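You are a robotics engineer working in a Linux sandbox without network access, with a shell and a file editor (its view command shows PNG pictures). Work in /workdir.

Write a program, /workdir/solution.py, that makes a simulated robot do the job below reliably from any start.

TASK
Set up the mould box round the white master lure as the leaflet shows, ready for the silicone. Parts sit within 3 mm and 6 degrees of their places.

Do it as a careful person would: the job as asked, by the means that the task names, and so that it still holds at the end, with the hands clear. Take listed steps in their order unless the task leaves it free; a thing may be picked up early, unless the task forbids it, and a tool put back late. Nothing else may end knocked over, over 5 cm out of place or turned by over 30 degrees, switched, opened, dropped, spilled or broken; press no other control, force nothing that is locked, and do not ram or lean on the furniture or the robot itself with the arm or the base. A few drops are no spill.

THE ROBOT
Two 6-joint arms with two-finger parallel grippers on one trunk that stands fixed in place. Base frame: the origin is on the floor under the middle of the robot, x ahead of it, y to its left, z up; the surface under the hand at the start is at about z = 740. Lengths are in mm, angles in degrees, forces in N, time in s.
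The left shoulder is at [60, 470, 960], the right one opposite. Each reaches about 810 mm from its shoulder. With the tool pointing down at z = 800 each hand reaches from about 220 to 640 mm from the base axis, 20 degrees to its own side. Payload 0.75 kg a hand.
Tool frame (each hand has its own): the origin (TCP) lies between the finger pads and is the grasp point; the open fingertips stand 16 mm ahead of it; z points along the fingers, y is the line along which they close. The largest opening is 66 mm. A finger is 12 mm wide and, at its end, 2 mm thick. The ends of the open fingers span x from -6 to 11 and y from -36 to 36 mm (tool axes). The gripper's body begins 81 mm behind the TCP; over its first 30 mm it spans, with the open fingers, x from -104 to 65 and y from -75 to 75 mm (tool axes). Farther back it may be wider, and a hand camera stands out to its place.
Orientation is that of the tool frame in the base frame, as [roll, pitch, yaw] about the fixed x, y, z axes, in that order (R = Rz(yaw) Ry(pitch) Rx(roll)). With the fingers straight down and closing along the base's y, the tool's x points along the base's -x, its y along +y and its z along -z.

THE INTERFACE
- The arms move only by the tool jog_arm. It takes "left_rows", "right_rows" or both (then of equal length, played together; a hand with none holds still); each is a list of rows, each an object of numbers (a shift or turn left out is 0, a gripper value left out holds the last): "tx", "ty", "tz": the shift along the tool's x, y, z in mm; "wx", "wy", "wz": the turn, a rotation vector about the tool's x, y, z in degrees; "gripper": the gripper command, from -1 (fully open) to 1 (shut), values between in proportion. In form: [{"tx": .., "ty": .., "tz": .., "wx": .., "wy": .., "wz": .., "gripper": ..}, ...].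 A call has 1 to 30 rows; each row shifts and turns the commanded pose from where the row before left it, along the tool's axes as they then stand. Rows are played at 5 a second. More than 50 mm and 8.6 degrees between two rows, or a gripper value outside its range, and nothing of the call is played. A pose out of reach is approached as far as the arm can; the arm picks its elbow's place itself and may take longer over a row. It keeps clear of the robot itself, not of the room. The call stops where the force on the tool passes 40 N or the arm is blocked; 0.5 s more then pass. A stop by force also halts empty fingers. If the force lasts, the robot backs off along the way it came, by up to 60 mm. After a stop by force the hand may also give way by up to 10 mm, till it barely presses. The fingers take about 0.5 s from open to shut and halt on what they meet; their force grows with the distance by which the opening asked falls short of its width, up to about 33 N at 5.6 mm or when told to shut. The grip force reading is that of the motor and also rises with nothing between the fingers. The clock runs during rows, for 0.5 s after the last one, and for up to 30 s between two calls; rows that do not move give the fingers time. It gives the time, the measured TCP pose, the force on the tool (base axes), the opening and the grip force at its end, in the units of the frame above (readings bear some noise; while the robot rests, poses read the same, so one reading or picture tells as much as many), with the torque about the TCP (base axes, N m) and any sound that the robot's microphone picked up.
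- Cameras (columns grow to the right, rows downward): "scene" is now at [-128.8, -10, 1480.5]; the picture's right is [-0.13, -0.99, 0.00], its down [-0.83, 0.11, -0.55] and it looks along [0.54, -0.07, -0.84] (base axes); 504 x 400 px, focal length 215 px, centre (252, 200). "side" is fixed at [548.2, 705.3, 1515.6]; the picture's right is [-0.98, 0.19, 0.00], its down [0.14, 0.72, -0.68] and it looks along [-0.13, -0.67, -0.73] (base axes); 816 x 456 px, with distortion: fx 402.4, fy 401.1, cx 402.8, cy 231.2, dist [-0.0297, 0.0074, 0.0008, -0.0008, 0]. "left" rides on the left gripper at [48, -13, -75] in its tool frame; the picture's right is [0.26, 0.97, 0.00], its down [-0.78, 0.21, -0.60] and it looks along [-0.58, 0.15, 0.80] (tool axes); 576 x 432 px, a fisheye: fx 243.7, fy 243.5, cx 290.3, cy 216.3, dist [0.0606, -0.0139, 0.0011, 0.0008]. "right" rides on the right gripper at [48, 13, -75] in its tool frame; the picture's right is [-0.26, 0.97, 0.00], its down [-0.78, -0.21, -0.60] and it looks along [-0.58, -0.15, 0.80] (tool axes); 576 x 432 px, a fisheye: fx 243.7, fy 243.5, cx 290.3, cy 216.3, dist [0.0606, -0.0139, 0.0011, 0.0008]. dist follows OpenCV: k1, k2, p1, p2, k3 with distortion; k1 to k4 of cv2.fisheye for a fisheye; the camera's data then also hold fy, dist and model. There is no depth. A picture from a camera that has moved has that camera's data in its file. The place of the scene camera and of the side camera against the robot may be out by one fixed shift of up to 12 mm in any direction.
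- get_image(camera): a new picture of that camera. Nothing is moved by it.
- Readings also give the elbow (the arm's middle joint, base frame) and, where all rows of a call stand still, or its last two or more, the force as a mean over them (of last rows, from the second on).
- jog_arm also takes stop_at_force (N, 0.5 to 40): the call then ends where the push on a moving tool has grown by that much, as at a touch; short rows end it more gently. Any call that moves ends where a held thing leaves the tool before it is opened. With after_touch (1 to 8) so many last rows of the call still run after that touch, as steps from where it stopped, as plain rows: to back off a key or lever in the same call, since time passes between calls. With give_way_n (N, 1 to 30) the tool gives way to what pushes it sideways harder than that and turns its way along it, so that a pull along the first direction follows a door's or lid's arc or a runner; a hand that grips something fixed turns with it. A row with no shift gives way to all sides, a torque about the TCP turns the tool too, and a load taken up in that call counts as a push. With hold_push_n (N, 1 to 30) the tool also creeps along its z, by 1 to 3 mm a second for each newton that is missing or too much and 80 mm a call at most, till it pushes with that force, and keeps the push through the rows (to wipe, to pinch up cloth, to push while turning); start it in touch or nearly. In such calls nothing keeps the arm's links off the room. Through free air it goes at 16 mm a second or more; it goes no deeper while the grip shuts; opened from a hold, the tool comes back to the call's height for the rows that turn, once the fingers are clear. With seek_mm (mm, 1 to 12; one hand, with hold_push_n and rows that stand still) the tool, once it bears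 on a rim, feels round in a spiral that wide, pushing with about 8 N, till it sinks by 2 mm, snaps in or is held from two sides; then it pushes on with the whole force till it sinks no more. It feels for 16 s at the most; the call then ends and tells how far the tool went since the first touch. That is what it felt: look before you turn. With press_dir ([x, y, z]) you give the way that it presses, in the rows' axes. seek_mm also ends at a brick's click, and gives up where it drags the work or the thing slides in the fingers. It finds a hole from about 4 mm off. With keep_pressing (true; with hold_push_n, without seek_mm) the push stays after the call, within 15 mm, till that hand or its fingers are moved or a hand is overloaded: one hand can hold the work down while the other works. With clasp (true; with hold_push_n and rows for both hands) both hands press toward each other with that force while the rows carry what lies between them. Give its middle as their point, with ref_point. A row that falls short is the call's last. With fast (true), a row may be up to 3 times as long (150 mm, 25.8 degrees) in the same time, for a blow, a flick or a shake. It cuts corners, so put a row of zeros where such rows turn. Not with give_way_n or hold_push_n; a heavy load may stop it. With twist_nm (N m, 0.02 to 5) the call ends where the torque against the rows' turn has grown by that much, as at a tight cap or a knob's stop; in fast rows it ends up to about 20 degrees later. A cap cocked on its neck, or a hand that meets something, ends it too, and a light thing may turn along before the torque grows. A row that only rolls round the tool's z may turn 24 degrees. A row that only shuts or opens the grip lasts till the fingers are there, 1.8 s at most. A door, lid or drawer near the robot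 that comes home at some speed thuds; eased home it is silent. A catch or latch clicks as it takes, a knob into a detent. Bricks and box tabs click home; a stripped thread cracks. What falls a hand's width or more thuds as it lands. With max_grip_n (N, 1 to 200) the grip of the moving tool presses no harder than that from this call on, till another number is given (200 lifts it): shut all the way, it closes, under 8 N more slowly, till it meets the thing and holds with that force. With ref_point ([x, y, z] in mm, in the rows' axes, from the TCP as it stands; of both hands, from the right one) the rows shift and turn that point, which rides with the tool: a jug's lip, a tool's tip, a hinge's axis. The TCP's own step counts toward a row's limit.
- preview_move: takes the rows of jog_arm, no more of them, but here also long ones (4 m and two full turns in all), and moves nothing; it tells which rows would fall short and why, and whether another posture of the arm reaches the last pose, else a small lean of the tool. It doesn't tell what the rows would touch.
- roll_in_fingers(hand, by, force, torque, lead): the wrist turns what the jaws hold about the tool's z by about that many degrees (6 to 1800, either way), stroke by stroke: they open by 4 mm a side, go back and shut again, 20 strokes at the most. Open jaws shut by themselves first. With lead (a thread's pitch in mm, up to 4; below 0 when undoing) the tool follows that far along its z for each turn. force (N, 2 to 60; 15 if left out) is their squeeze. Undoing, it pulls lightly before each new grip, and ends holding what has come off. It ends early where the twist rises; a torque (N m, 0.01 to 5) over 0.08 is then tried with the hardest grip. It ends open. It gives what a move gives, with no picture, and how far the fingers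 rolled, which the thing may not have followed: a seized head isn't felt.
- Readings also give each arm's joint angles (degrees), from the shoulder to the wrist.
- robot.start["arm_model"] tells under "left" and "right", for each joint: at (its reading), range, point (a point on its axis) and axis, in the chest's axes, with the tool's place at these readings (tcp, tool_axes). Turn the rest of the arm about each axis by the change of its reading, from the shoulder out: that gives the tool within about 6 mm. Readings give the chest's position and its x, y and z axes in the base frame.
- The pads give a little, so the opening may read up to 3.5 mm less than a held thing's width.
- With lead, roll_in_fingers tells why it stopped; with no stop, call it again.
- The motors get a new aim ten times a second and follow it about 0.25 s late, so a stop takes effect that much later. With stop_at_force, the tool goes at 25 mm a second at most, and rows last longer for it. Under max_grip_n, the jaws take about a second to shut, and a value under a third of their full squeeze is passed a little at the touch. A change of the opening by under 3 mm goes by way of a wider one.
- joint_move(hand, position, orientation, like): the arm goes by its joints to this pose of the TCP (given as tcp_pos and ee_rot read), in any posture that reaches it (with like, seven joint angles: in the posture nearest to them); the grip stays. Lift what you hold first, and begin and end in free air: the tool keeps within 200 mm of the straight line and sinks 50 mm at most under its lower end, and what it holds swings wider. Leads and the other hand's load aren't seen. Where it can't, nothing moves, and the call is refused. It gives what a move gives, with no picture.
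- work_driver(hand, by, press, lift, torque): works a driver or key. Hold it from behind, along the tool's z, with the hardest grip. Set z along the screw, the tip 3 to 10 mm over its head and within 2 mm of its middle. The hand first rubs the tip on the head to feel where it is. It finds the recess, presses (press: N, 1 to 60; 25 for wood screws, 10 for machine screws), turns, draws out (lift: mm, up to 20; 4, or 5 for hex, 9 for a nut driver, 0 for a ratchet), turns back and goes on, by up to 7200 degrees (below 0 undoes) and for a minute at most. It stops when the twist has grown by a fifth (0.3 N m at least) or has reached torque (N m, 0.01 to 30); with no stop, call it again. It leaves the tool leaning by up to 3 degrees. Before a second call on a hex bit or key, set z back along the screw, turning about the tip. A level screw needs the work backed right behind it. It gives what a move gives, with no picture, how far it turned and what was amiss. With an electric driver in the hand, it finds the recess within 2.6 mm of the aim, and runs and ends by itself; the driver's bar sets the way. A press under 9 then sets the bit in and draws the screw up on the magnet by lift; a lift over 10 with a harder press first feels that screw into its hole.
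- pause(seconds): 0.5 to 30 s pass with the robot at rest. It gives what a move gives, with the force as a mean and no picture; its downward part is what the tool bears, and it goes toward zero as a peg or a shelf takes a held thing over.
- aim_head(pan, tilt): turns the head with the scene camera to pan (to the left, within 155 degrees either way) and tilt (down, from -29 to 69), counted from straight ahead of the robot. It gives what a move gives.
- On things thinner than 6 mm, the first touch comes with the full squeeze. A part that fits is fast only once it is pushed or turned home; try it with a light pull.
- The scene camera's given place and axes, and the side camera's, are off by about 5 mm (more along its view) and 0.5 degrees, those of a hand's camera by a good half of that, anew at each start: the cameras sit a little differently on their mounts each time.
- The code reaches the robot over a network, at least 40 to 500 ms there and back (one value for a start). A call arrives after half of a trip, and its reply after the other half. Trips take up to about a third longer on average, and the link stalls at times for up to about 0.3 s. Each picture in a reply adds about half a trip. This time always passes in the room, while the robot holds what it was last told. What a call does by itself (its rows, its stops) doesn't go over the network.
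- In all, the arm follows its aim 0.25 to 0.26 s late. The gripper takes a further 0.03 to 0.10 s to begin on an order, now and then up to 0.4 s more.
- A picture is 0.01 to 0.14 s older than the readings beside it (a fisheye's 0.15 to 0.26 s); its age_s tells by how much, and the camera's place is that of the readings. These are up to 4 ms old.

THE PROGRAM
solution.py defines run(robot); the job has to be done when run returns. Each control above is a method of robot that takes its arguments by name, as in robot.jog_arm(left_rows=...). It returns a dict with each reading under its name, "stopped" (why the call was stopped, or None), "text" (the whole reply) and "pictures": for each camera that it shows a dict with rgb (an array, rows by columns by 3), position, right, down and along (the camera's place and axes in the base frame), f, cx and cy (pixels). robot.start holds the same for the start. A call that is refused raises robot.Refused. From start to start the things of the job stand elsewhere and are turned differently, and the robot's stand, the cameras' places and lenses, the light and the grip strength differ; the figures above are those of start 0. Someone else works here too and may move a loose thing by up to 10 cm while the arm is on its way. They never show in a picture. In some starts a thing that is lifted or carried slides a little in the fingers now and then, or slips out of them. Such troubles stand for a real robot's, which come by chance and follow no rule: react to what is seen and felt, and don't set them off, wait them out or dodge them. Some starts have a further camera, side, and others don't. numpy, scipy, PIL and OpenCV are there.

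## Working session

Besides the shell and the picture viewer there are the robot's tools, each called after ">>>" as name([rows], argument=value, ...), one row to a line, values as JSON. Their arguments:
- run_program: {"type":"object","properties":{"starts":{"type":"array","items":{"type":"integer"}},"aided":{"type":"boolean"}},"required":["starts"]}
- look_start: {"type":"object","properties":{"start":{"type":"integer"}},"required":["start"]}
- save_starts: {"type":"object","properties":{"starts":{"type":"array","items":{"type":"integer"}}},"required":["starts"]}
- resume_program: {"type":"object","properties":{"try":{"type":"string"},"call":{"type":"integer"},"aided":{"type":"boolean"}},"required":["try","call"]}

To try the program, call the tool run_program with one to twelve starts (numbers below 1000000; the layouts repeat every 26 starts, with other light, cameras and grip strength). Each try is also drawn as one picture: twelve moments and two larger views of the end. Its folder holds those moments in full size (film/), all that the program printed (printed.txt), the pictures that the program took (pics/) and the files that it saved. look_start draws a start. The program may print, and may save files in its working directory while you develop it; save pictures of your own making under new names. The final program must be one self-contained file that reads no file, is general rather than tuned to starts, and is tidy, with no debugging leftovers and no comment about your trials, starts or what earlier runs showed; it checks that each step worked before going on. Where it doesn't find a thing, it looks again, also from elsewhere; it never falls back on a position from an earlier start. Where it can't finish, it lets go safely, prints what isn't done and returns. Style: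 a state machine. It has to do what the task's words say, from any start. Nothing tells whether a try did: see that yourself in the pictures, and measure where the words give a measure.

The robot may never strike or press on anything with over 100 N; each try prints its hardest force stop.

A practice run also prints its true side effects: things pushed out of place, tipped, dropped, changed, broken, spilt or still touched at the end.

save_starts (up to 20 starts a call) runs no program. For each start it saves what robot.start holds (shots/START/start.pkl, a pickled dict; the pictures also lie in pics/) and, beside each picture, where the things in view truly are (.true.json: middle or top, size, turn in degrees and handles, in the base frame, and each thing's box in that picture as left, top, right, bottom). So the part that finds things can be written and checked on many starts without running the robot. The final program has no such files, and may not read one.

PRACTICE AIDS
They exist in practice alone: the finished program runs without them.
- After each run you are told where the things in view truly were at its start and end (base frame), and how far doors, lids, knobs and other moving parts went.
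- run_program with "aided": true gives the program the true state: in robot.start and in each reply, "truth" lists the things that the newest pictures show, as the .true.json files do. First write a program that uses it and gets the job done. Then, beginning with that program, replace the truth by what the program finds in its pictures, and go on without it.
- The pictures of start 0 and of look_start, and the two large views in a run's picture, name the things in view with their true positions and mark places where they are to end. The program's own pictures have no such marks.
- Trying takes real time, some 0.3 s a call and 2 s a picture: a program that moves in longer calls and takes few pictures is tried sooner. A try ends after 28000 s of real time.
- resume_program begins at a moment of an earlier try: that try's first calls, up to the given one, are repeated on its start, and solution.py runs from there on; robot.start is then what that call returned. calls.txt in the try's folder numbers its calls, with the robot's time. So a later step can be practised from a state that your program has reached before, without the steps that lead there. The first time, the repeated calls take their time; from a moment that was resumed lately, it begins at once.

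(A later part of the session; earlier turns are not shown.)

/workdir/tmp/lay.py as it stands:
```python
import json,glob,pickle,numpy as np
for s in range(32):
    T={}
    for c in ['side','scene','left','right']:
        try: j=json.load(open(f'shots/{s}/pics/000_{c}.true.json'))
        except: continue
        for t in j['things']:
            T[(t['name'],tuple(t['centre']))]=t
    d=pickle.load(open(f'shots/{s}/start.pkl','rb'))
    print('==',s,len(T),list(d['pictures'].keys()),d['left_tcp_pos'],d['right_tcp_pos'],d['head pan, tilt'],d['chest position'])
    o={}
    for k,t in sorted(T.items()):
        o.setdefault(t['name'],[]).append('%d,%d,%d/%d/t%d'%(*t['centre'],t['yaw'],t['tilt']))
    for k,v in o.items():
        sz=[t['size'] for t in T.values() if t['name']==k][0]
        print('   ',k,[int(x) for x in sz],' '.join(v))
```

```bash
cd /workdir; python3 tmp/lay.py | sed -n '151,290p' | grep -v "mould wall"; python3 - <<'E'
from PIL import Image
for g in range(3):
    W=Image.new('RGB',(3*560,3*400))
    for i in range(9):
        s=g*9+i
        im=Image.open(f'/workdir/shots/{s}/pics/000_side.png').convert('RGB').crop((130,56,690,456))
        W.paste(im,((i%3)*560,(i//3)*400))
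    W.save(f'/workdir/tmp/sides{g}.png')
E
```

```text
    parting bed [200, 58, 16] 355,269,757/60/t0
    sprue wedge [28, 20, 19] 741,356,750/-34/t0
== 17 16 ['scene', 'right', 'left', 'side'] [341.2, 96.0, 1027.6] [367.0, -259.5, 1014.8] [-7.6, 56.5] [0.0, 0.2, 960.0]
    brass key peg [9, 9, 21] 314,204,759/132/t0 431,205,759/-107/t0 449,379,759/68/t0 560,413,750/-130/t0
    grooved corner post [20, 20, 62] 329,-280,780/163/t0 470,-355,780/-127/t0 574,-204,753/0/t90 613,-342,771/84/t0
    master lure [149, 37, 19] 714,309,749/-80/t2
    mould plate [270, 120, 23] 439,-3,751/154/t0
    parting bed [200, 58, 16] 368,267,757/-90/t0
    sprue wedge [28, 20, 19] 571,134,750/-167/t0
== 18 16 ['scene', 'right', 'left', 'side'] [350.6, 46.3, 957.7] [376.0, -245.2, 1059.6] [-6.0, 56.5] [-0.1, 0.0, 960.2]
    brass key peg [9, 9, 21] 276,298,744/-90/t90 420,302,759/-54/t0 465,381,759/-158/t0 617,331,750/-152/t0
    grooved corner post [20, 20, 62] 322,-500,771/80/t0 413,-509,771/-179/t0 527,-226,771/-82/t0 653,-383,750/105/t90
    master lure [149, 37, 19] 339,30,749/-83/t2
    mould plate [270, 120, 23] 530,-31,751/-105/t0
    parting bed [200, 58, 16] 358,302,757/-89/t0
    sprue wedge [28, 20, 19] 692,257,750/-127/t0
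== 19 16 ['scene', 'right', 'left', 'side'] [284.2, 59.4, 1079.1] [349.6, -229.6, 1023.6] [-0.5, 40.9] [-0.0, -0.1, 959.9]
    brass key peg [9, 9, 21] 296,202,750/-116/t0 412,292,759/-155/t0 601,96,750/18/t0 617,416,750/9/t0
    grooved corner post [20, 20, 62] 268,-334,771/75/t0 294,-178,771/-169/t0 347,-181,771/-131/t0 458,-499,771/-9/t0
    master lure [149, 37, 19] 478,117,749/1/t2
    mould plate [270, 120, 23] 471,-55,751/-92/t0
    parting bed [200, 58, 16] 353,128,756/93/t4
    sprue wedge [28, 20, 19] 583,41,750/-43/t0
== 20 16 ['scene', 'right', 'left', 'side'] [353.5, 1.8, 956.5] [339.4, -345.6, 1015.8] [-16.1, 58.3] [0.0, -0.1, 960.1]
    brass key peg [9, 9, 21] 282,27,750/-105/t0 476,242,759/-176/t0 549,296,750/-13/t0 571,-40,750/129/t0
    grooved corner post [20, 20, 62] 261,-504,750/-15/t90 265,-371,771/-9/t0 411,-600,771/-102/t0 653,-494,750/97/t90
    master lure [149, 37, 19] 337,-178,749/87/t2
    mould plate [270, 120, 23] 476,-175,751/-90/t0
    parting bed [200, 58, 16] 378,131,757/-89/t0
    sprue wedge [28, 20, 19] 578,-96,750/54/t0
== 21 16 ['scene', 'right', 'left', 'side'] [345.7, 77.6, 1023.6] [311.9, -167.9, 1066.0] [0.5, 55.7] [-0.0, 0.1, 960.0]
    brass key peg [9, 9, 21] 405,324,759/30/t0 423,266,759/83/t0 505,261,759/-178/t0 612,207,750/-163/t0
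    grooved corner post [20, 20, 62] 279,-162,771/-79/t0 323,-223,771/-171/t0 389,-189,771/-178/t0 674,-365,750/73/t90
    master lure [149, 37, 19] 726,332,749/-152/t2
    mould plate [270, 120, 23] 473,-37,751/149/t0
    parting bed [200, 58, 16] 307,286,757/85/t0
    sprue wedge [28, 20, 19] 457,221,759/144/t0
== 22 16 ['scene', 'right', 'left', 'side'] [335.2, 114.9, 990.8] [369.0, -270.0, 1034.1] [-0.9, 44.9] [-0.0, -0.1, 959.9]
    brass key peg [9, 9, 21] 413,7,750/67/t0 532,103,759/96/t0 532,255,759/-179/t0 744,224,750/-150/t0
    grooved corner post [20, 20, 62] 435,-320,780/24/t0 515,-518,780/54/t0 652,-114,771/-82/t0 751,-320,750/84/t90
    master lure [149, 37, 19] 677,335,749/179/t2
    mould plate [270, 120, 23] 538,-122,751/-82/t0
    parting bed [200, 58, 16] 407,273,756/90/t12
    sprue wedge [28, 20, 19] 575,339,754/66/t24
== 23 16 ['scene', 'right', 'left', 'side'] [284.8, 55.4, 1072.3] [340.1, -243.0, 1082.5] [-7.6, 53.2] [-0.1, 0.0, 960.1]
    brass key peg [9, 9, 21] 340,-10,750/41/t0 510,151,759/78/t0 513,190,759/109/t0 586,217,759/52/t0
    grooved corner post [20, 20, 62] 333,-210,771/-75/t0 410,-480,780/-38/t0 534,-325,780/-157/t0 631,-249,750/-171/t90
    master lure [149, 37, 19] 715,381,749/-134/t2
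    mould plate [270, 120, 23] 498,-54,751/-84/t0
    parting bed [200, 58, 16] 344,257,757/123/t0
    sprue wedge [28, 20, 19] 566,434,750/10/t0
== 24 16 ['scene', 'right', 'left', 'side'] [381.1, 634.3, 943.9] [372.8, -276.7, 984.5] [4.3, 47.0] [-0.0, 0.1, 960.0]
    brass key peg [9, 9, 21] 370,54,750/-83/t0 376,123,750/112/t0 576,364,759/156/t0 578,333,759/67/t0
    grooved corner post [20, 20, 62] 367,-509,750/174/t90 373,-72,771/-36/t0 387,-377,780/145/t0 729,-291,750/105/t90
    master lure [149, 37, 19] 527,328,758/-88/t2
    mould plate [270, 120, 23] 552,-60,751/57/t0
    parting bed [200, 58, 16] 442,382,757/-93/t0
    sprue wedge [28, 20, 19] 385,10,750/61/t0
== 25 16 ['scene', 'right', 'left', 'side'] [351.0, 45.8, 957.4] [330.4, -320.2, 1021.6] [-1.5, 57.2] [0.3, 0.1, 960.0]
    brass key peg [9, 9, 21] 512,72,750/-17/t0 545,376,750/-150/t0 586,289,759/59/t0 664,174,750/95/t0
    grooved corner post [20, 20, 62] 274,-253,771/81/t0 333,-248,771/116/t0 431,-576,750/-172/t90 662,-345,771/99/t0
    master lure [149, 37, 19] 458,254,758/-91/t2
    mould plate [270, 120, 23] 504,-94,751/-77/t0
    parting bed [200, 58, 16] 339,-26,748/-92/t0
    sprue wedge [28, 20, 19] 554,80,750/116/t0
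== 26 16 ['scene', 'right', 'left', 'side'] [333.7, 118.1, 1007.9] [370.7, -193.3, 1024.4] [-4.9, 56.1] [0.0, 0.0, 960.1]
    brass key peg [9, 9, 21] 286,145,750/-148/t0 427,386,759/-154/t0 612,-20,750/73/t0 624,387,750/13/t0
    grooved corner post [20, 20, 62] 275,-436,771/-168/t0 329,-302,780/-87/t0 651,-303,750/-153/t90 659,-342,771/110/t0
    master lure [149, 37, 19] 657,262,749/-94/t2
    mould plate [270, 120, 23] 434,-88,751/149/t0
    parting bed [200, 58, 16] 428,194,757/-38/t0
    sprue wedge [28, 20, 19] 520,436,750/-47/t0
== 27 16 ['scene', 'right', 'left', 'side'] [349.0, 58.7, 1031.5] [325.4, -311.3, 1013.5] [-13.0, 42.9] [0.2, -0.1, 959.9]
    brass key peg [9, 9, 21] 368,354,759/-96/t0 457,298,759/-75/t0 530,133,759/0/t0 628,366,750/6/t0
    grooved corner post [20, 20, 62] 386,-252,753/180/t90 459,-323,780/-26/t0 498,-565,750/178/t90 633,-216,771/-31/t0
    master lure [149, 37, 19] 718,251,749/121/t2
    mould plate [270, 120, 23] 462,-120,751/92/t0
    parting bed [200, 58, 16] 401,276,757/-100/t0
    sprue wedge [28, 20, 19] 449,51,750/-168/t0
== 28 16 ['scene', 'right', 'left', 'side'] [348.0, 67.2, 1028.6] [437.6, -339.4, 1010.5] [-1.3, 51.7] [0.1, -0.0, 959.8]
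    brass key peg [9, 9, 21] 490,175,759/-31/t0 518,100,750/-151/t0 607,160,750/-13/t0 611,255,750/-169/t0
    grooved corner post [20, 20, 62] 467,-534,750/0/t90 578,-191,771/84/t0 610,-154,771/-176/t0 659,-424,750/81/t90
    master lure [149, 37, 19] 687,402,749/-29/t2
    mould plate [270, 120, 23] 412,-71,751/124/t0
    parting bed [200, 58, 16] 368,267,757/-90/t0
    sprue wedge [28, 20, 19] 289,254,750/-118/t0
== 29 16 ['scene', 'right', 'left', 'side'] [338.9, 102.2, 1005.2] [321.6, -148.0, 1042.1] [0.2, 63.8] [0.2, 0.0, 959.9]
    brass key peg [9, 9, 21] 265,139,750/140/t0 315,377,759/106/t0 324,112,750/-67/t0 643,238,750/-102/t0
    grooved corner post [20, 20, 62] 281,-210,771/151/t0 335,-70,771/155/t0 431,-211,750/-10/t90 642,-354,750/88/t90
    master lure [149, 37, 19] 631,392,749/72/t2
    mould plate [270, 120, 23] 483,-45,751/71/t0
    parting bed [200, 58, 16] 464,432,755/-152/t6
    sprue wedge [28, 20, 19] 529,187,759/2/t0
== 30 16 ['scene', 'right', 'left', 'side'] [288.5, 29.5, 1046.7] [435.9, -358.7, 979.7] [-0.9, 45.4] [-0.1, 0.1, 960.0]
    brass key peg [9, 9, 21] 611,-119,750/101/t0 627,275,759/-128/t0 648,39,750/174/t0 707,235,750/104/t0
    grooved corner post [20, 20, 62] 352,-142,771/118/t0 420,-241,750/11/t90 594,-491,780/-71/t0 614,-210,771/88/t0
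    master lure [149, 37, 19] 511,365,752/-42/t12
    mould plate [270, 120, 23] 496,-111,751/-90/t0
    parting bed [200, 58, 16] 405,159,757/108/t0
    sprue wedge [28, 20, 19] 730,339,750/156/t0
== 31 16 ['scene', 'right', 'left', 'side'] [353.9, 7.5, 956.9] [406.5, -361.7, 1072.4] [-7.0, 52.3] [0.1, 0.1, 960.0]
    brass key peg [9, 9, 21] 574,309,759/148/t0 574,358,759/-169/t0 610,95,750/105/t0 610,143,750/157/t0
    grooved corner post [20, 20, 62] 428,-520,771/-174/t0 496,-449,780/-53/t0 515,-124,771/73/t0 625,-196,771/-68/t0
    master lure [149, 37, 19] 513,129,753/113/t8
    mould plate [270, 120, 23] 346,-80,751/-95/t0
    parting bed [200, 58, 16] 366,312,757/82/t0
    sprue wedge [28, 20, 19] 459,-92,750/119/t0
```

View /workdir/tmp/sides0.png

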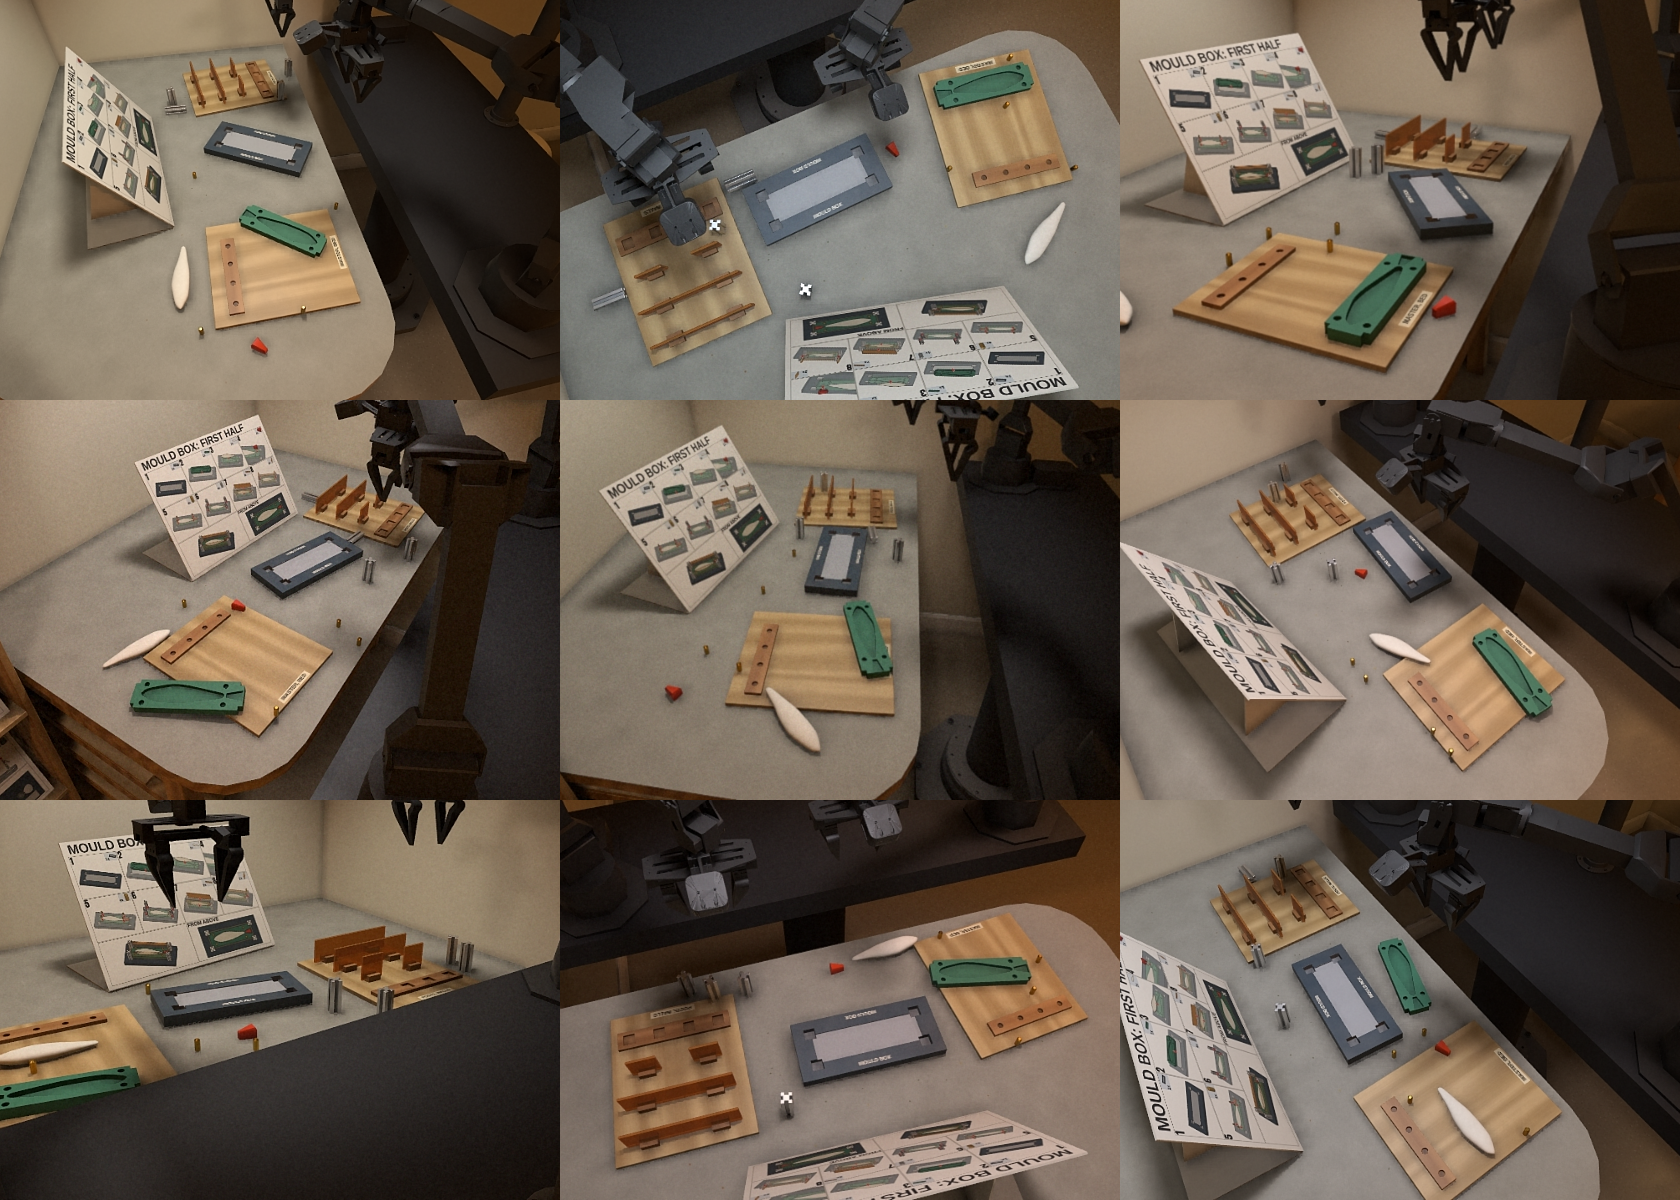

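View /workdir/tmp/sides1.png

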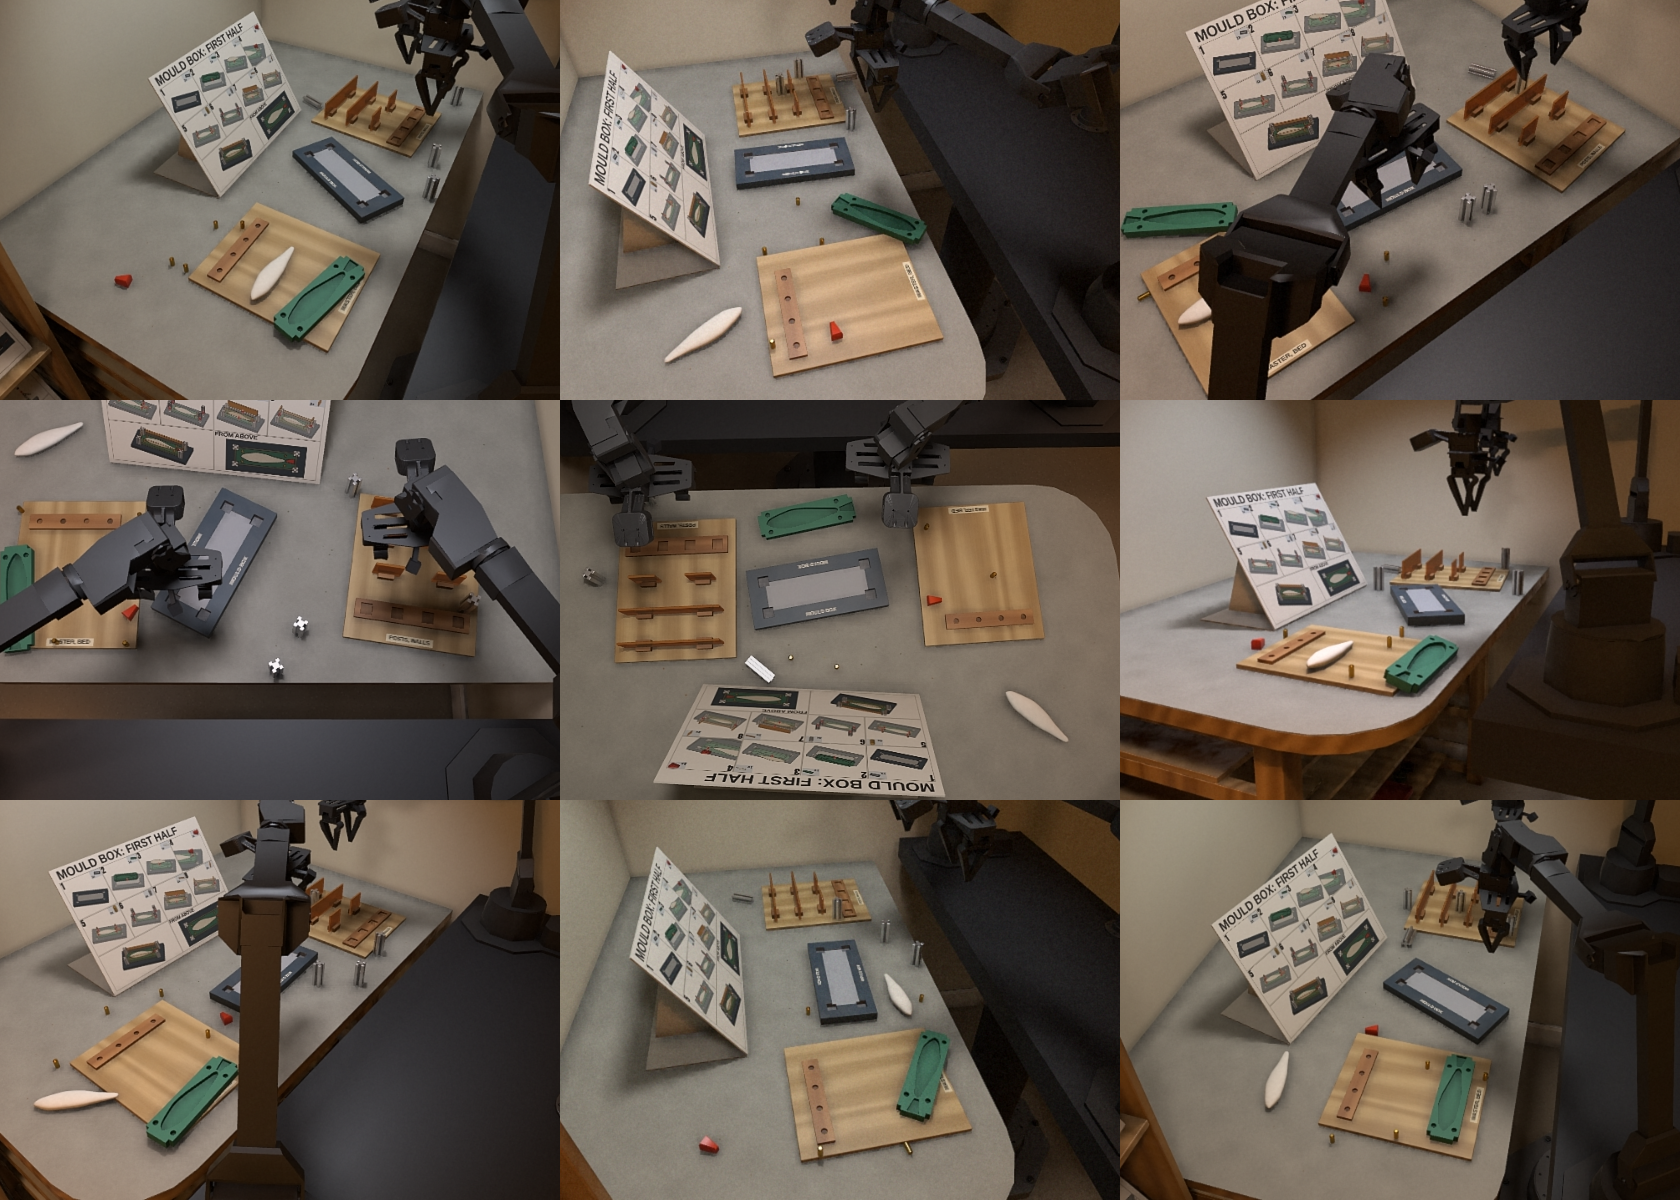

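View /workdir/tmp/sides2.png

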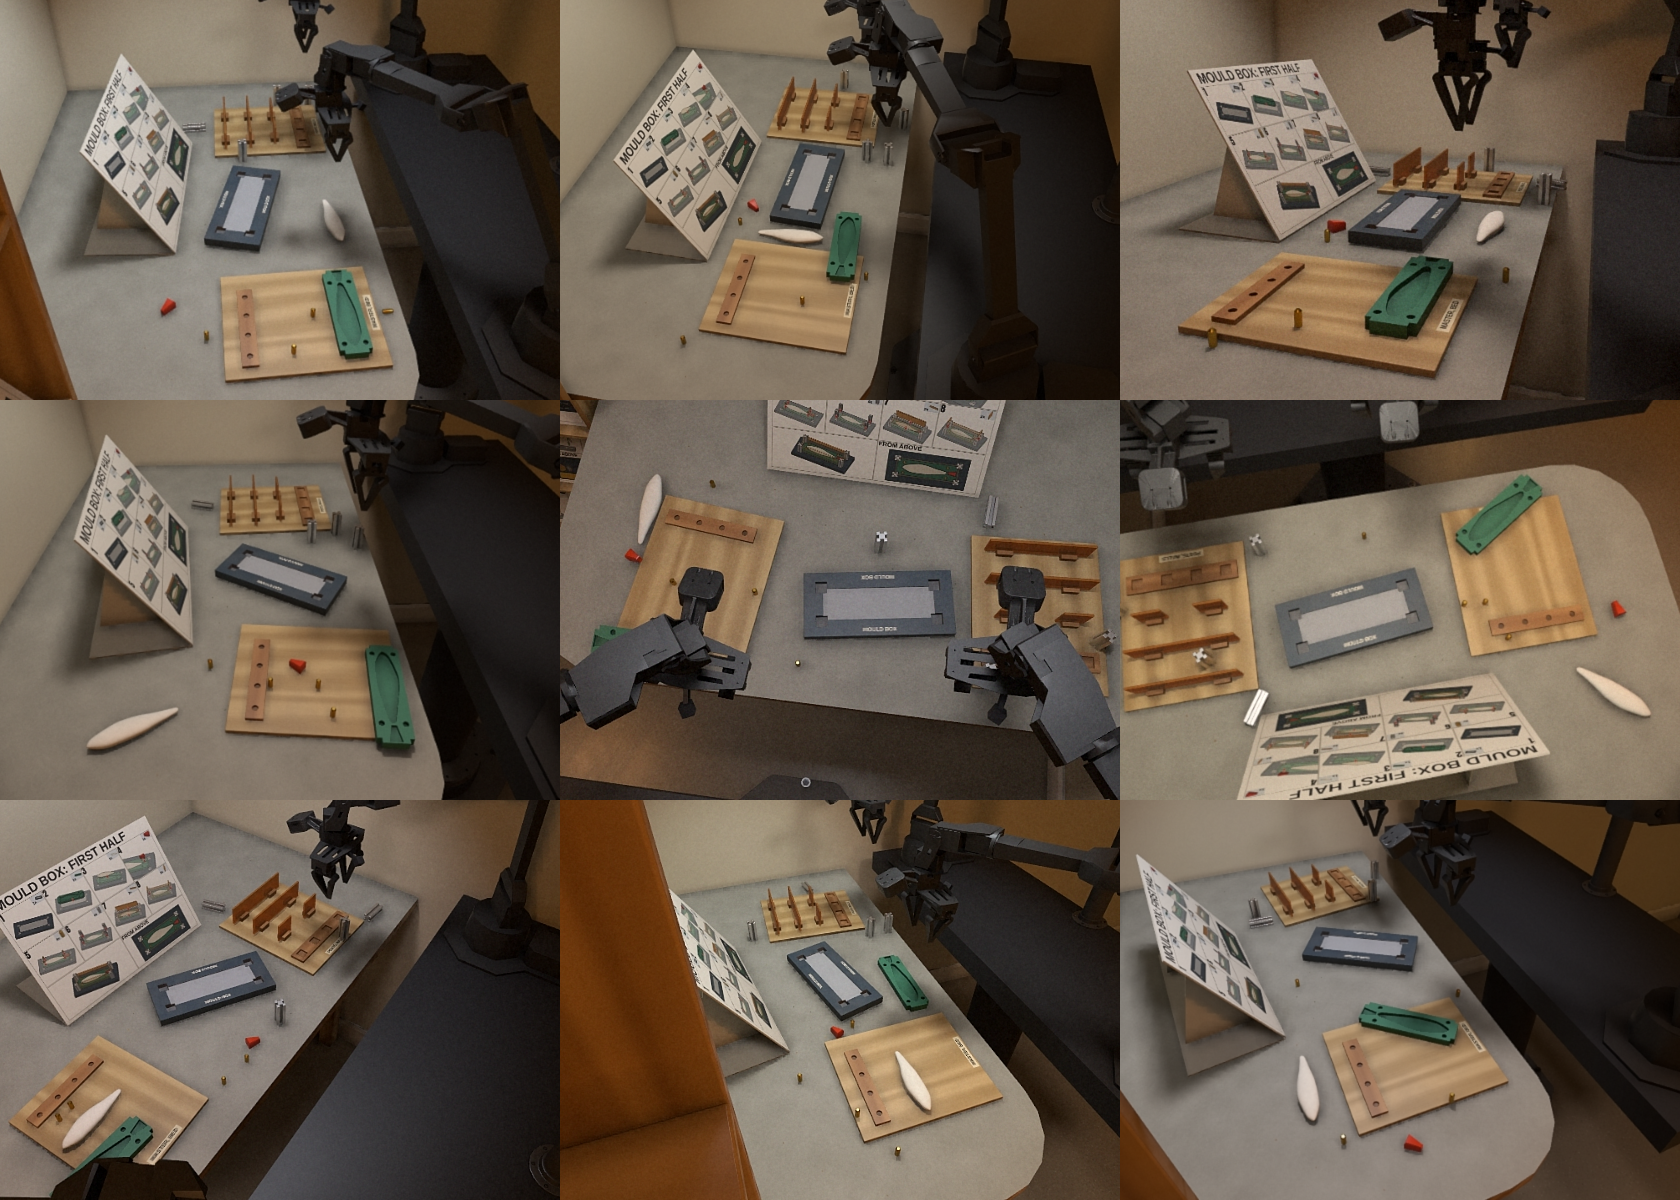

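```bash
cd /workdir; cat > tmp/g.py <<'E'
import pickle,numpy as np
d=pickle.load(open('shots/0/start.pkl','rb'))
p=d['pictures']['side']
def hit(u,v,z):
    r=p['right']*(u-p['cx'])/p['f']+p['down']*(v-p['cy'])/p['f']+p['along']
    return p['position']+r*(z-p['position'][2])/r[2]
print(hit(170+401/3,90+577/3,740),hit(170+332/3,90+240/3,740))
for z in (900,950,1000): print(hit(170+66/3,90+385/3,z),hit(170+78/3,90+38/3,z))
E
python3 tmp/g.py
cat > solution.py <<'E'
import numpy as np, time, pickle, os
from scipy.spatial.transform import Rotation as Rot
def Rm(e): return Rot.from_euler('xyz',e,degrees=True).as_matrix()
def down(yaw=0,pitch=0): return Rot.from_euler('z',yaw,degrees=True).as_matrix()@Rot.from_euler('y',pitch,degrees=True).as_matrix()@np.diag([-1.,1,-1])
LOG=[]
def run(robot):
    st=dict(robot.start)
    print(os.getcwd(), os.listdir('.'), os.cpu_count(), [a for a in dir(robot) if a[0]!='_'])
    cmd={h:(np.array(st[h+'_tcp_pos']),Rm(st[h+'_ee_rot'])) for h in('left','right')}
    def show(tag,r,h,t0):
        print(tag,'clock',r.get('clock'),'pos',r.get(h+'_tcp_pos'),'rot',r.get(h+'_ee_rot'),'F',r.get(h+'_wrist_force'),'stop',r['stopped'],'pics',list(r['pictures']),'cmd',np.round(cmd[h][0],1),'real %.1f'%(time.time()-t0))
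    def go(h,p,R,speed=40,g=None):
        p0,R0=cmd[h]; p=np.array(p,float)
        rv=Rot.from_matrix(R0.T@R).as_rotvec()
        n=int(max(1,np.ceil(np.linalg.norm(p-p0)/speed),np.ceil(np.degrees(np.linalg.norm(rv))/8)))
        rows=[];Rc=R0
        for i in range(n):
            t=Rc.T@(p-p0)/n; w=np.degrees(rv)/n
            rows.append(dict(tx=t[0],ty=t[1],tz=t[2],wx=w[0],wy=w[1],wz=w[2]))
            if g is not None: rows[-1]['gripper']=g
            Rc=Rc@Rot.from_rotvec(rv/n).as_matrix()
        t0=time.time()
        r=robot.jog_arm(**{h+'_rows':rows}); cmd[h]=(p,R); show('go',r,h,t0)
        return r
    def pic(h,r0):
        t0=time.time()
        r=robot.get_image(camera=h); print('pic',len(LOG),list(r.keys()) if not LOG else '','%.1f'%(time.time()-t0))
        LOG.append((r0,r))
    r=go('left',cmd['left'][0],cmd['left'][1]); print(r['text']); print(r.keys())
    r=go('left',cmd['left'][0],cmd['left'][1])
    for p,R in [((560,60,930),down(0,-35)),((600,80,930),down(0,-35)),((600,-40,930),down(0,-35)),((570,80,850),down(0,-35)),((570,-40,850),down(0,-35)),((540,0,830),down(0,-25)),
                ((428,194,900),down(0,0)),((428,194,830),down(-38,20)),((470,160,800),down(-38,20)),((390,225,800),down(-38,20)),((428,194,830),down(52,20)),
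                ((650,262,830),down(0,20)),((610,262,780),down(0,0)),((600,387,790),down(0,0)),((510,436,790),down(0,0)),((520,436,790),down(40,20)),((400,300,950),down(0,0))]:
        r=go('left',p,R); pic('left',r)
    for p,R in [((434,-88,900),down(0,20)),((434,-88,830),down(-31,20)),((350,-40,800),down(-31,20)),((434,-88,830),down(59,20)),((330,-302,900),down(0,10)),((330,-302,850),down(0,20)),((290,-436,840),down(0,20)),((275,-436,840),down(13,0)),((440,-380,850),down(0,0)),((630,-303,850),down(0,10))]:
        r=go('right',p,R); pic('right',r)
    pickle.dump(LOG,open('log.pkl','wb'))
E
```

```text
[671.08324664 116.52612954 740.        ] [ 728.9727529  -321.44896954  740.        ]
[876.79601707  22.20674449 900.        ] [ 941.40967623 -480.42984111  900.        ]
[850.10693187  77.68865283 950.        ] [ 909.47256802 -384.12299891  950.        ]
[ 823.41784666  133.17056117 1000.        ] [ 877.53545982 -287.81615672 1000.        ]
```

>>> run_program(starts=[0], aided=true)

```text
start 0: the program ran to its end; ended at 49 s after 56 calls; force stops 0; side effects: none; picture: runs/003_start0/film.png
truly, at the start (base frame, mm): mould plate middle [434.0, -88.0, 751.0], turned 149.0 degrees; parting bed middle [428.0, 194.0, 757.0], turned -38.0 degrees; master lure middle [657.0, 262.0, 749.0], turned -94.0 degrees; sprue wedge middle [520.0, 436.0, 750.0], turned -47.0 degrees; brass key peg middle [624.0, 387.0, 750.0], turned 13.0 degrees; brass key peg middle [286.0, 145.0, 750.0], turned -148.0 degrees; brass key peg middle [427.0, 386.0, 759.0], turned -154.0 degrees; brass key peg middle [612.0, -20.0, 750.0], turned 73.0 degrees; grooved corner post middle [275.0, -436.0, 771.0], turned -167.0 degrees; grooved corner post middle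 [651.0, -303.0, 750.0], turned -153.0 degrees; grooved corner post middle [329.0, -302.0, 780.0], turned -87.0 degrees; grooved corner post middle [659.0, -342.0, 771.0], turned 110.0 degrees; long mould wall middle [579.0, -389.0, 777.0], turned -83.0 degrees; long mould wall middle [515.0, -397.0, 777.0], turned -83.0 degrees; short mould wall middle [443.0, -351.0, 777.0], turned -83.0 degrees; short mould wall middle [457.0, -460.0, 777.0], turned -83.0 degrees
truly, at the end (base frame, mm): mould plate middle [434.0, -88.0, 751.0], turned 149.0 degrees; parting bed middle [427.0, 197.0, 757.0], turned -38.0 degrees; master lure middle [657.0, 262.0, 749.0], turned -94.0 degrees; sprue wedge middle [520.0, 436.0, 750.0], turned -47.0 degrees; brass key peg middle [624.0, 387.0, 750.0], turned 13.0 degrees; brass key peg middle [286.0, 145.0, 750.0], turned -148.0 degrees; brass key peg middle [422.0, 389.0, 759.0], turned -152.0 degrees; brass key peg middle [612.0, -20.0, 750.0], turned 73.0 degrees; grooved corner post middle [275.0, -436.0, 771.0], turned -167.0 degrees; grooved corner post middle [651.0, -303.0, 750.0], turned -153.0 degrees; grooved corner post middle [329.0, -302.0, 780.0], turned -87.0 degrees; grooved corner post middle [659.0, -342.0, 771.0], turned 110.0 degrees; long mould wall middle [579.0, -389.0, 777.0], turned -83.0 degrees; long mould wall middle [515.0, -397.0, 777.0], turned -83.0 degrees; short mould wall middle [443.0, -351.0, 777.0], turned -83.0 degrees; short mould wall middle [457.0, -460.0, 777.0], turned -83.0 degrees
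, 292.6, 819.5] rot [179.1, -21.3, -128.5] F [9.7, -2.3, -3.6] stop None pics [] cmd [428. 194. 830.] real 2.9
pic 10  2.9
go clock 21.6 pos [584.7, 338.5, 828.9] rot [-179.0, -20.3, -165.6] F [-14.1, 2.8, 0.5] stop None pics [] cmd [650. 262. 830.] real 2.0
pic 11  2.0
go clock 23.0 pos [549.3, 331.7, 772.9] rot [-179.5, -0.8, -165.8] F [12.6, -0.5, 2.9] stop None pics [] cmd [610. 262. 780.] real 1.6
pic 12  2.0
go clock 24.5 pos [502.1, 446.5, 773.1] rot [-179.6, -2.1, -165.6] F [10.6, -1.3, -4.6] stop None pics [] cmd [600. 387. 790.] real 1.9
pic 13  2.1
go clock 25.9 pos [405.1, 473.5, 779.9] rot [-179.3, -1.6, -165.8] F [6.9, -0.4, -4.3] stop None pics [] cmd [510. 436. 790.] real 1.6
pic 14  2.4
go clock 27.8 pos [415.9, 475.1, 789.8] rot [-179.2, -20.5, -126.5] F [-7.7, -1.9, 1.4] stop None pics [] cmd [520. 436. 790.] real 2.1
pic 15  2.5
go clock 29.9 pos [333.5, 321.1, 941.1] rot [-180.0, -1.5, -165.2] F [0.4, -0.1, -6.3] stop None pics [] cmd [400. 300. 950.] real 2.4
pic 16  2.6
go clock 31.9 pos [436.4, -88.2, 902.8] rot [179.9, -19.6, 179.8] F [-11.9, -9.8, -1.7] stop None pics [] cmd [434. -88. 900.] real 2.1
pic 17  2.2
go clock 33.4 pos [431.0, -90.5, 812.0] rot [-177.8, -20.5, 148.9] F [13.1, 10.5, -3.2] stop None pics [] cmd [434. -88. 830.] real 1.5
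pic 18  2.1
go clock 34.7 pos [351.1, -46.5, 783.5] rot [-177.9, -20.0, 148.5] F [9.4, 11.3, -4.7] stop None pics [] cmd [350. -40. 800.] real 1.3
pic 19  2.1
go clock 37.8 pos [435.3, -89.5, 830.5] rot [-179.8, -20.2, -121.6] F [-5.7, -5.8, 1.6] stop None pics [] cmd [434. -88. 830.] real 3.5
pic 20  2.7
go clock 40.4 pos [331.2, -300.7, 895.1] rot [-179.4, -10.8, -179.2] F [6.5, 4.1, -1.8] stop None pics [] cmd [ 330. -302.  900.] real 2.9
pic 21  1.8
go clock 41.5 pos [330.2, -301.6, 853.6] rot [179.6, -19.2, -179.7] F [-6.4, -3.3, 1.1] stop None pics [] cmd [ 330. -302.  850.] real 1.2
pic 22  2.0
go clock 43.1 pos [289.4, -432.4, 836.4] rot [179.3, -20.8, -179.9] F [7.6, 1.3, -3.0] stop None pics [] cmd [ 290. -436.  840.] real 1.6
pic 23  2.9
go clock 44.4 pos [276.6, -435.5, 838.0] rot [179.4, -0.9, -167.6] F [7.3, -0.3, -3.2] stop None pics [] cmd [ 275. -436.  840.] real 1.2
pic 24  1.8
go clock 46.1 pos [437.5, -382.0, 854.1] rot [179.5, 0.5, -179.9] F [-6.1, -2.0, 0.5] stop None pics [] cmd [ 440. -380.  850.] real 2.1
pic 25  1.9
go clock 48.3 pos [608.5, -314.1, 851.3] rot [179.8, -8.5, -180.0] F [-8.8, -2.7, 0.3] stop None pics [] cmd [ 630. -303.  850.] real 1.9
pic 26  2.1
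```

```bash
cd /workdir; ls runs/003_start0 runs/003_start0/pics | head -30; head -c 5000 runs/003_start0/printed.txt; head -5 runs/003_start0/calls.txt
```

```text
runs/003_start0:
calls.txt
film
film.png
log.pkl
pics
printed.txt
solution.py

runs/003_start0/pics:
000_left.json
000_left.png
000_right.json
000_right.png
000_scene.json
000_scene.png
000_side.json
000_side.png
004_left.json
004_left.png
006_left.json
006_left.png
009_left.json
009_left.png
011_left.json
011_left.png
013_left.json
013_left.png
015_left.json
015_left.png
/workdir/runs/003_start0 ['.link', 'solution.py', 'printed.txt', 'pics'] 2 ['Refused', 'start']
go clock 0.8 pos [275.3, 90.8, 1054.4] rot [179.4, -0.4, 179.9] F [-3.7, 4.4, -3.0] stop None pics [] cmd [ 275.6   90.9 1054.3] real 0.8
clock: 0.8
left_tcp_pos: [275.3, 90.8, 1054.4]
left_ee_rot: [179.4, -0.4, 179.9]
left_wrist_force: [-3.7, 4.4, -3.0]
left_mean force: [-2.59, 3.92, -2.61]
left_torque: [-0.18, -0.11, 0.01]
left_opening: 66.0
left_grasp_force: 0.0
left_joint angles: [60.4, 15.9, 0.0, 70.0, 0.1, 94.9, 60.3]
left_elbow: [129.0, 349.0, 1231.9]
right_tcp_pos: [358.7, -215.3, 1038.8]
right_ee_rot: [-179.8, -0.4, -179.8]
right_wrist_force: [4.3, 3.1, 3.0]
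right_mean force: [3.43, 2.95, 2.53]
right_torque: [-0.13, 0.22, -0.01]
right_opening: 66.0
right_grasp_force: 0.1
right_joint angles: [40.4, 6.7, 0.0, 85.7, 0.1, 88.0, 40.1]
right_elbow: [132.0, -409.0, 1250.9]
left joints allow a turn about the tool's z of: [230.0, -110.0]
chest position: [0.1, -0.2, 960.1]
chest axes: [[1.0, 0.0, 0.0], [0.0, 1.0, 0.0], [0.0, 0.0, 1.0]]
head pan, tilt: [-7.3, 56.7]
dict_keys(['stopped', 'text', 'clock', 'left_tcp_pos', 'left_ee_rot', 'left_wrist_force', 'left_mean force', 'left_torque', 'left_opening', 'left_grasp_force', 'left_joint angles', 'left_elbow', 'right_tcp_pos', 'right_ee_rot', 'right_wrist_force', 'right_mean force', 'right_torque', 'right_opening', 'right_grasp_force', 'right_joint angles', 'right_elbow', "left joints allow a turn about the tool's z of", 'chest position', 'chest axes', 'head pan, tilt', 'truth', 'pictures'])
go clock 1.6 pos [275.4, 90.8, 1054.6] rot [179.5, -0.4, 179.9] F [-2.0, 4.9, -3.0] stop None pics [] cmd [ 275.6   90.9 1054.3] real 0.8
go clock 3.8 pos [554.8, 60.8, 932.6] rot [180.0, 34.2, 180.0] F [-10.4, 11.2, -0.7] stop None pics [] cmd [560.  60. 930.] real 2.8
pic 0 ['stopped', 'text', 'taken', 'truth', 'pictures'] 2.2
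go clock 4.9 pos [597.0, 78.8, 931.8] rot [-179.7, 34.8, -179.9] F [-13.7, 12.3, -1.2] stop None pics [] cmd [600.  80. 930.] real 1.1
pic 1  2.0
go clock 6.0 pos [599.3, 60.6, 932.2] rot [-179.7, 34.8, -179.7] F [-5.7, 5.7, 1.2] stop None pics [] cmd [600. -40. 930.] real 1.2
pic 2  2.6
go clock 7.8 pos [565.6, 178.9, 829.4] rot [179.1, 33.0, 179.6] F [9.6, -7.0, -5.0] stop None pics [] cmd [570.  80. 850.] real 1.6
pic 3  2.0
go clock 9.1 pos [567.2, 62.8, 852.6] rot [-179.5, 34.8, -179.7] F [-9.8, 10.7, -0.2] stop None pics [] cmd [570. -40. 850.] real 1.4
pic 4  2.2
go clock 10.2 pos [536.8, 103.3, 811.4] rot [178.7, 23.4, 179.6] F [10.7, -11.9, -3.5] stop None pics [] cmd [540.   0. 830.] real 1.0
pic 5  2.0
go clock 12.1 pos [427.0, 291.6, 890.0] rot [-179.8, -0.8, 180.0] F [8.2, -4.6, -2.4] stop None pics [] cmd [428. 194. 900.] real 1.9
pic 6  2.8
go clock 14.0 pos [426.3, 293.4, 833.0] rot [-179.2, -19.3, 142.2] F [-8.7, 3.9, 1.3] stop None pics [] cmd [428. 194. 830.] real 1.7
pic 7  2.2
go clock 15.1 pos [467.9, 259.6, 803.6] rot [-179.3, -19.5, 141.6] F [-8.9, 5.3, 0.4] stop None pics [] cmd [470. 160. 800.] real 1.1
pic 8  1.8
go clock 16.4 pos [387.3, 322.3, 793.5] rot [-178.8, -21.1, 141.7] F [7.5, -4.7, -4.0] stop None pics [] cmd [390. 225. 800.] real 1.3
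pic 9  1.9
go clock 19.6 pos [424.6, 292.6, 819.5] rot [179.1, -21.3, -128.5] F [9.7, -2.3, -3.6] stop None pics [] cmd [428. 194. 830.] real 2.9
pic 10  2.9
go clock 21.6 pos [584.7, 338.5, 828.9] rot [-179.0, -20.3, -165.6] F [-14.1, 2.8, 0.5] stop None pics [] cmd [650. 262. 830.] real 2.0
pic 11  2.0
go clock 23.0 pos [549.3, 331.7, 772.9] rot [-179.5, -0.8, -165.8] F [12.6, -0.5, 2.9] stop None pics [] cmd [610. 262. 780.] real 1.6
pic 12  2.0
go clock 24.5 pos [502.1, 446.5, 773.1] rot [-179.6, -2.1, -165.6] F [10.6, -1.3, -4.6] stop None pics [] cmd [600. 387. 790.] real 1.9
pic 13  2.1
go clock 25.9 pos [405.1, 473.5, 779.9] rot [-179.3, -1.6, -165.8] F [6.9, -0.4, -4.3] stop None pics [] cmd [510. 436. 790.] real 1.6
pic 14  2.4
go clock 27.8 pos [415.9, 475.1, 789.8] rot [-179.2, -20.5, -126.5] F [-7.7, -1.9, 1.4] stop None pics [] cmd [520. 436. 790.] real 2.1
pic 15  2.5
go clock 29.9 pos [333.5, 321.1, 941.1] rot [-180.0, -1.5, -165.2] F [0.4, -0.1, -6.3] stop None pics [] cmd [400. 300. 950.] real 2.4
pic 16  2.6
go clock 31.9 pos [436.4, -88.2, 902.8] rot [179.9, -19.6, 179.8] F [-11.9, -9.8, -1.7] stop None pics [] cmd [434. -88. 900.] real 2.1
pic 17  2.2
go clock 33.4 pos [431.0, -90.5, 812.0] rot [-177.8, -20.5, 148.9] F [13.1, 10.5, -3.2] stop None pics [] cmd [434. -88. 830.] real 1.5
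pic 18  2.1
go clock 34.7 pos [351.1, -46.5, 783.5] rot [-177.9, -20.0, 148.5] F [9.4, 11.3, -4.7] stop None pics [] cmd [350. -40. 800.] real 1.3
pic 19  2.1
go clock 37.8 pos [435.3, -89.5, 830.5] rot [-179.8, -20.2, -121.6] F [-5.7, -5.8, 1.6] stop None pics [] cmd [434. -88. 830.] real 3.5
pic 20  2.7
go clock 40.4 pos [331.2, -300.7, 895.1] rot [-179.4, -10.8, -179.2] F [6.5, 4.1, -1.8] stop None pics [] cmd [ 330. -302.  900.] real 2.9
pic 21  1.8
go clock 41.5 pos [330.2, -301.6, 81 0.8 s jog_arm
2 1.6 s jog_arm
3 3.8 s jog_arm
4 3.9 s get_image
5 4.9 s jog_arm
```

```bash
cd /workdir; cat > tmp/sheet.py <<'E'
import sys,glob
from PIL import Image, ImageDraw
out=sys.argv[1]; cols=int(sys.argv[2]); s=float(sys.argv[3]); fs=sys.argv[4:]
ims=[Image.open(f).convert('RGB') for f in fs]
w,h=int(ims[0].width*s),int(ims[0].height*s)
W=Image.new('RGB',(cols*w,((len(ims)+cols-1)//cols)*h))
for i,(im,f) in enumerate(zip(ims,fs)):
    im=im.resize((w,h),Image.LANCZOS); ImageDraw.Draw(im).text((3,3),f.split('/')[-1],fill=(255,255,0))
    W.paste(im,((i%cols)*w,(i//cols)*h))
W.save(out)
E
ls runs/003_start0/pics/*.png | tr '\n' ' '; P=runs/003_start0/pics; python3 - <<'E'
from PIL import Image
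import glob
fs=sorted(glob.glob('/workdir/runs/003_start0/pics/0*_left.png'))[1:7]
W=Image.new('RGB',(3*576,2*432))
for i,f in enumerate(fs): W.paste(Image.open(f).rotate(180),((i%3)*576,(i//3)*432))
W.save('/workdir/tmp/a.png')
E
```

```text
runs/003_start0/pics/000_left.png runs/003_start0/pics/000_right.png runs/003_start0/pics/000_scene.png runs/003_start0/pics/000_side.png runs/003_start0/pics/004_left.png runs/003_start0/pics/006_left.png runs/003_start0/pics/009_left.png runs/003_start0/pics/011_left.png runs/003_start0/pics/013_left.png runs/003_start0/pics/015_left.png runs/003_start0/pics/018_left.png runs/003_start0/pics/020_left.png runs/003_start0/pics/022_left.png runs/003_start0/pics/024_left.png runs/003_start0/pics/027_left.png runs/003_start0/pics/029_left.png runs/003_start0/pics/031_left.png runs/003_start0/pics/033_left.png runs/003_start0/pics/036_left.png runs/003_start0/pics/038_left.png runs/003_start0/pics/041_left.png runs/003_start0/pics/043_right.png runs/003_start0/pics/045_right.png runs/003_start0/pics/047_right.png runs/003_start0/pics/050_right.png runs/003_start0/pics/052_right.png runs/003_start0/pics/054_right.png runs/003_start0/pics/057_right.png runs/003_start0/pics/059_right.png runs/003_start0/pics/061_right.png runs/003_start0/pics/064_right.png 
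```

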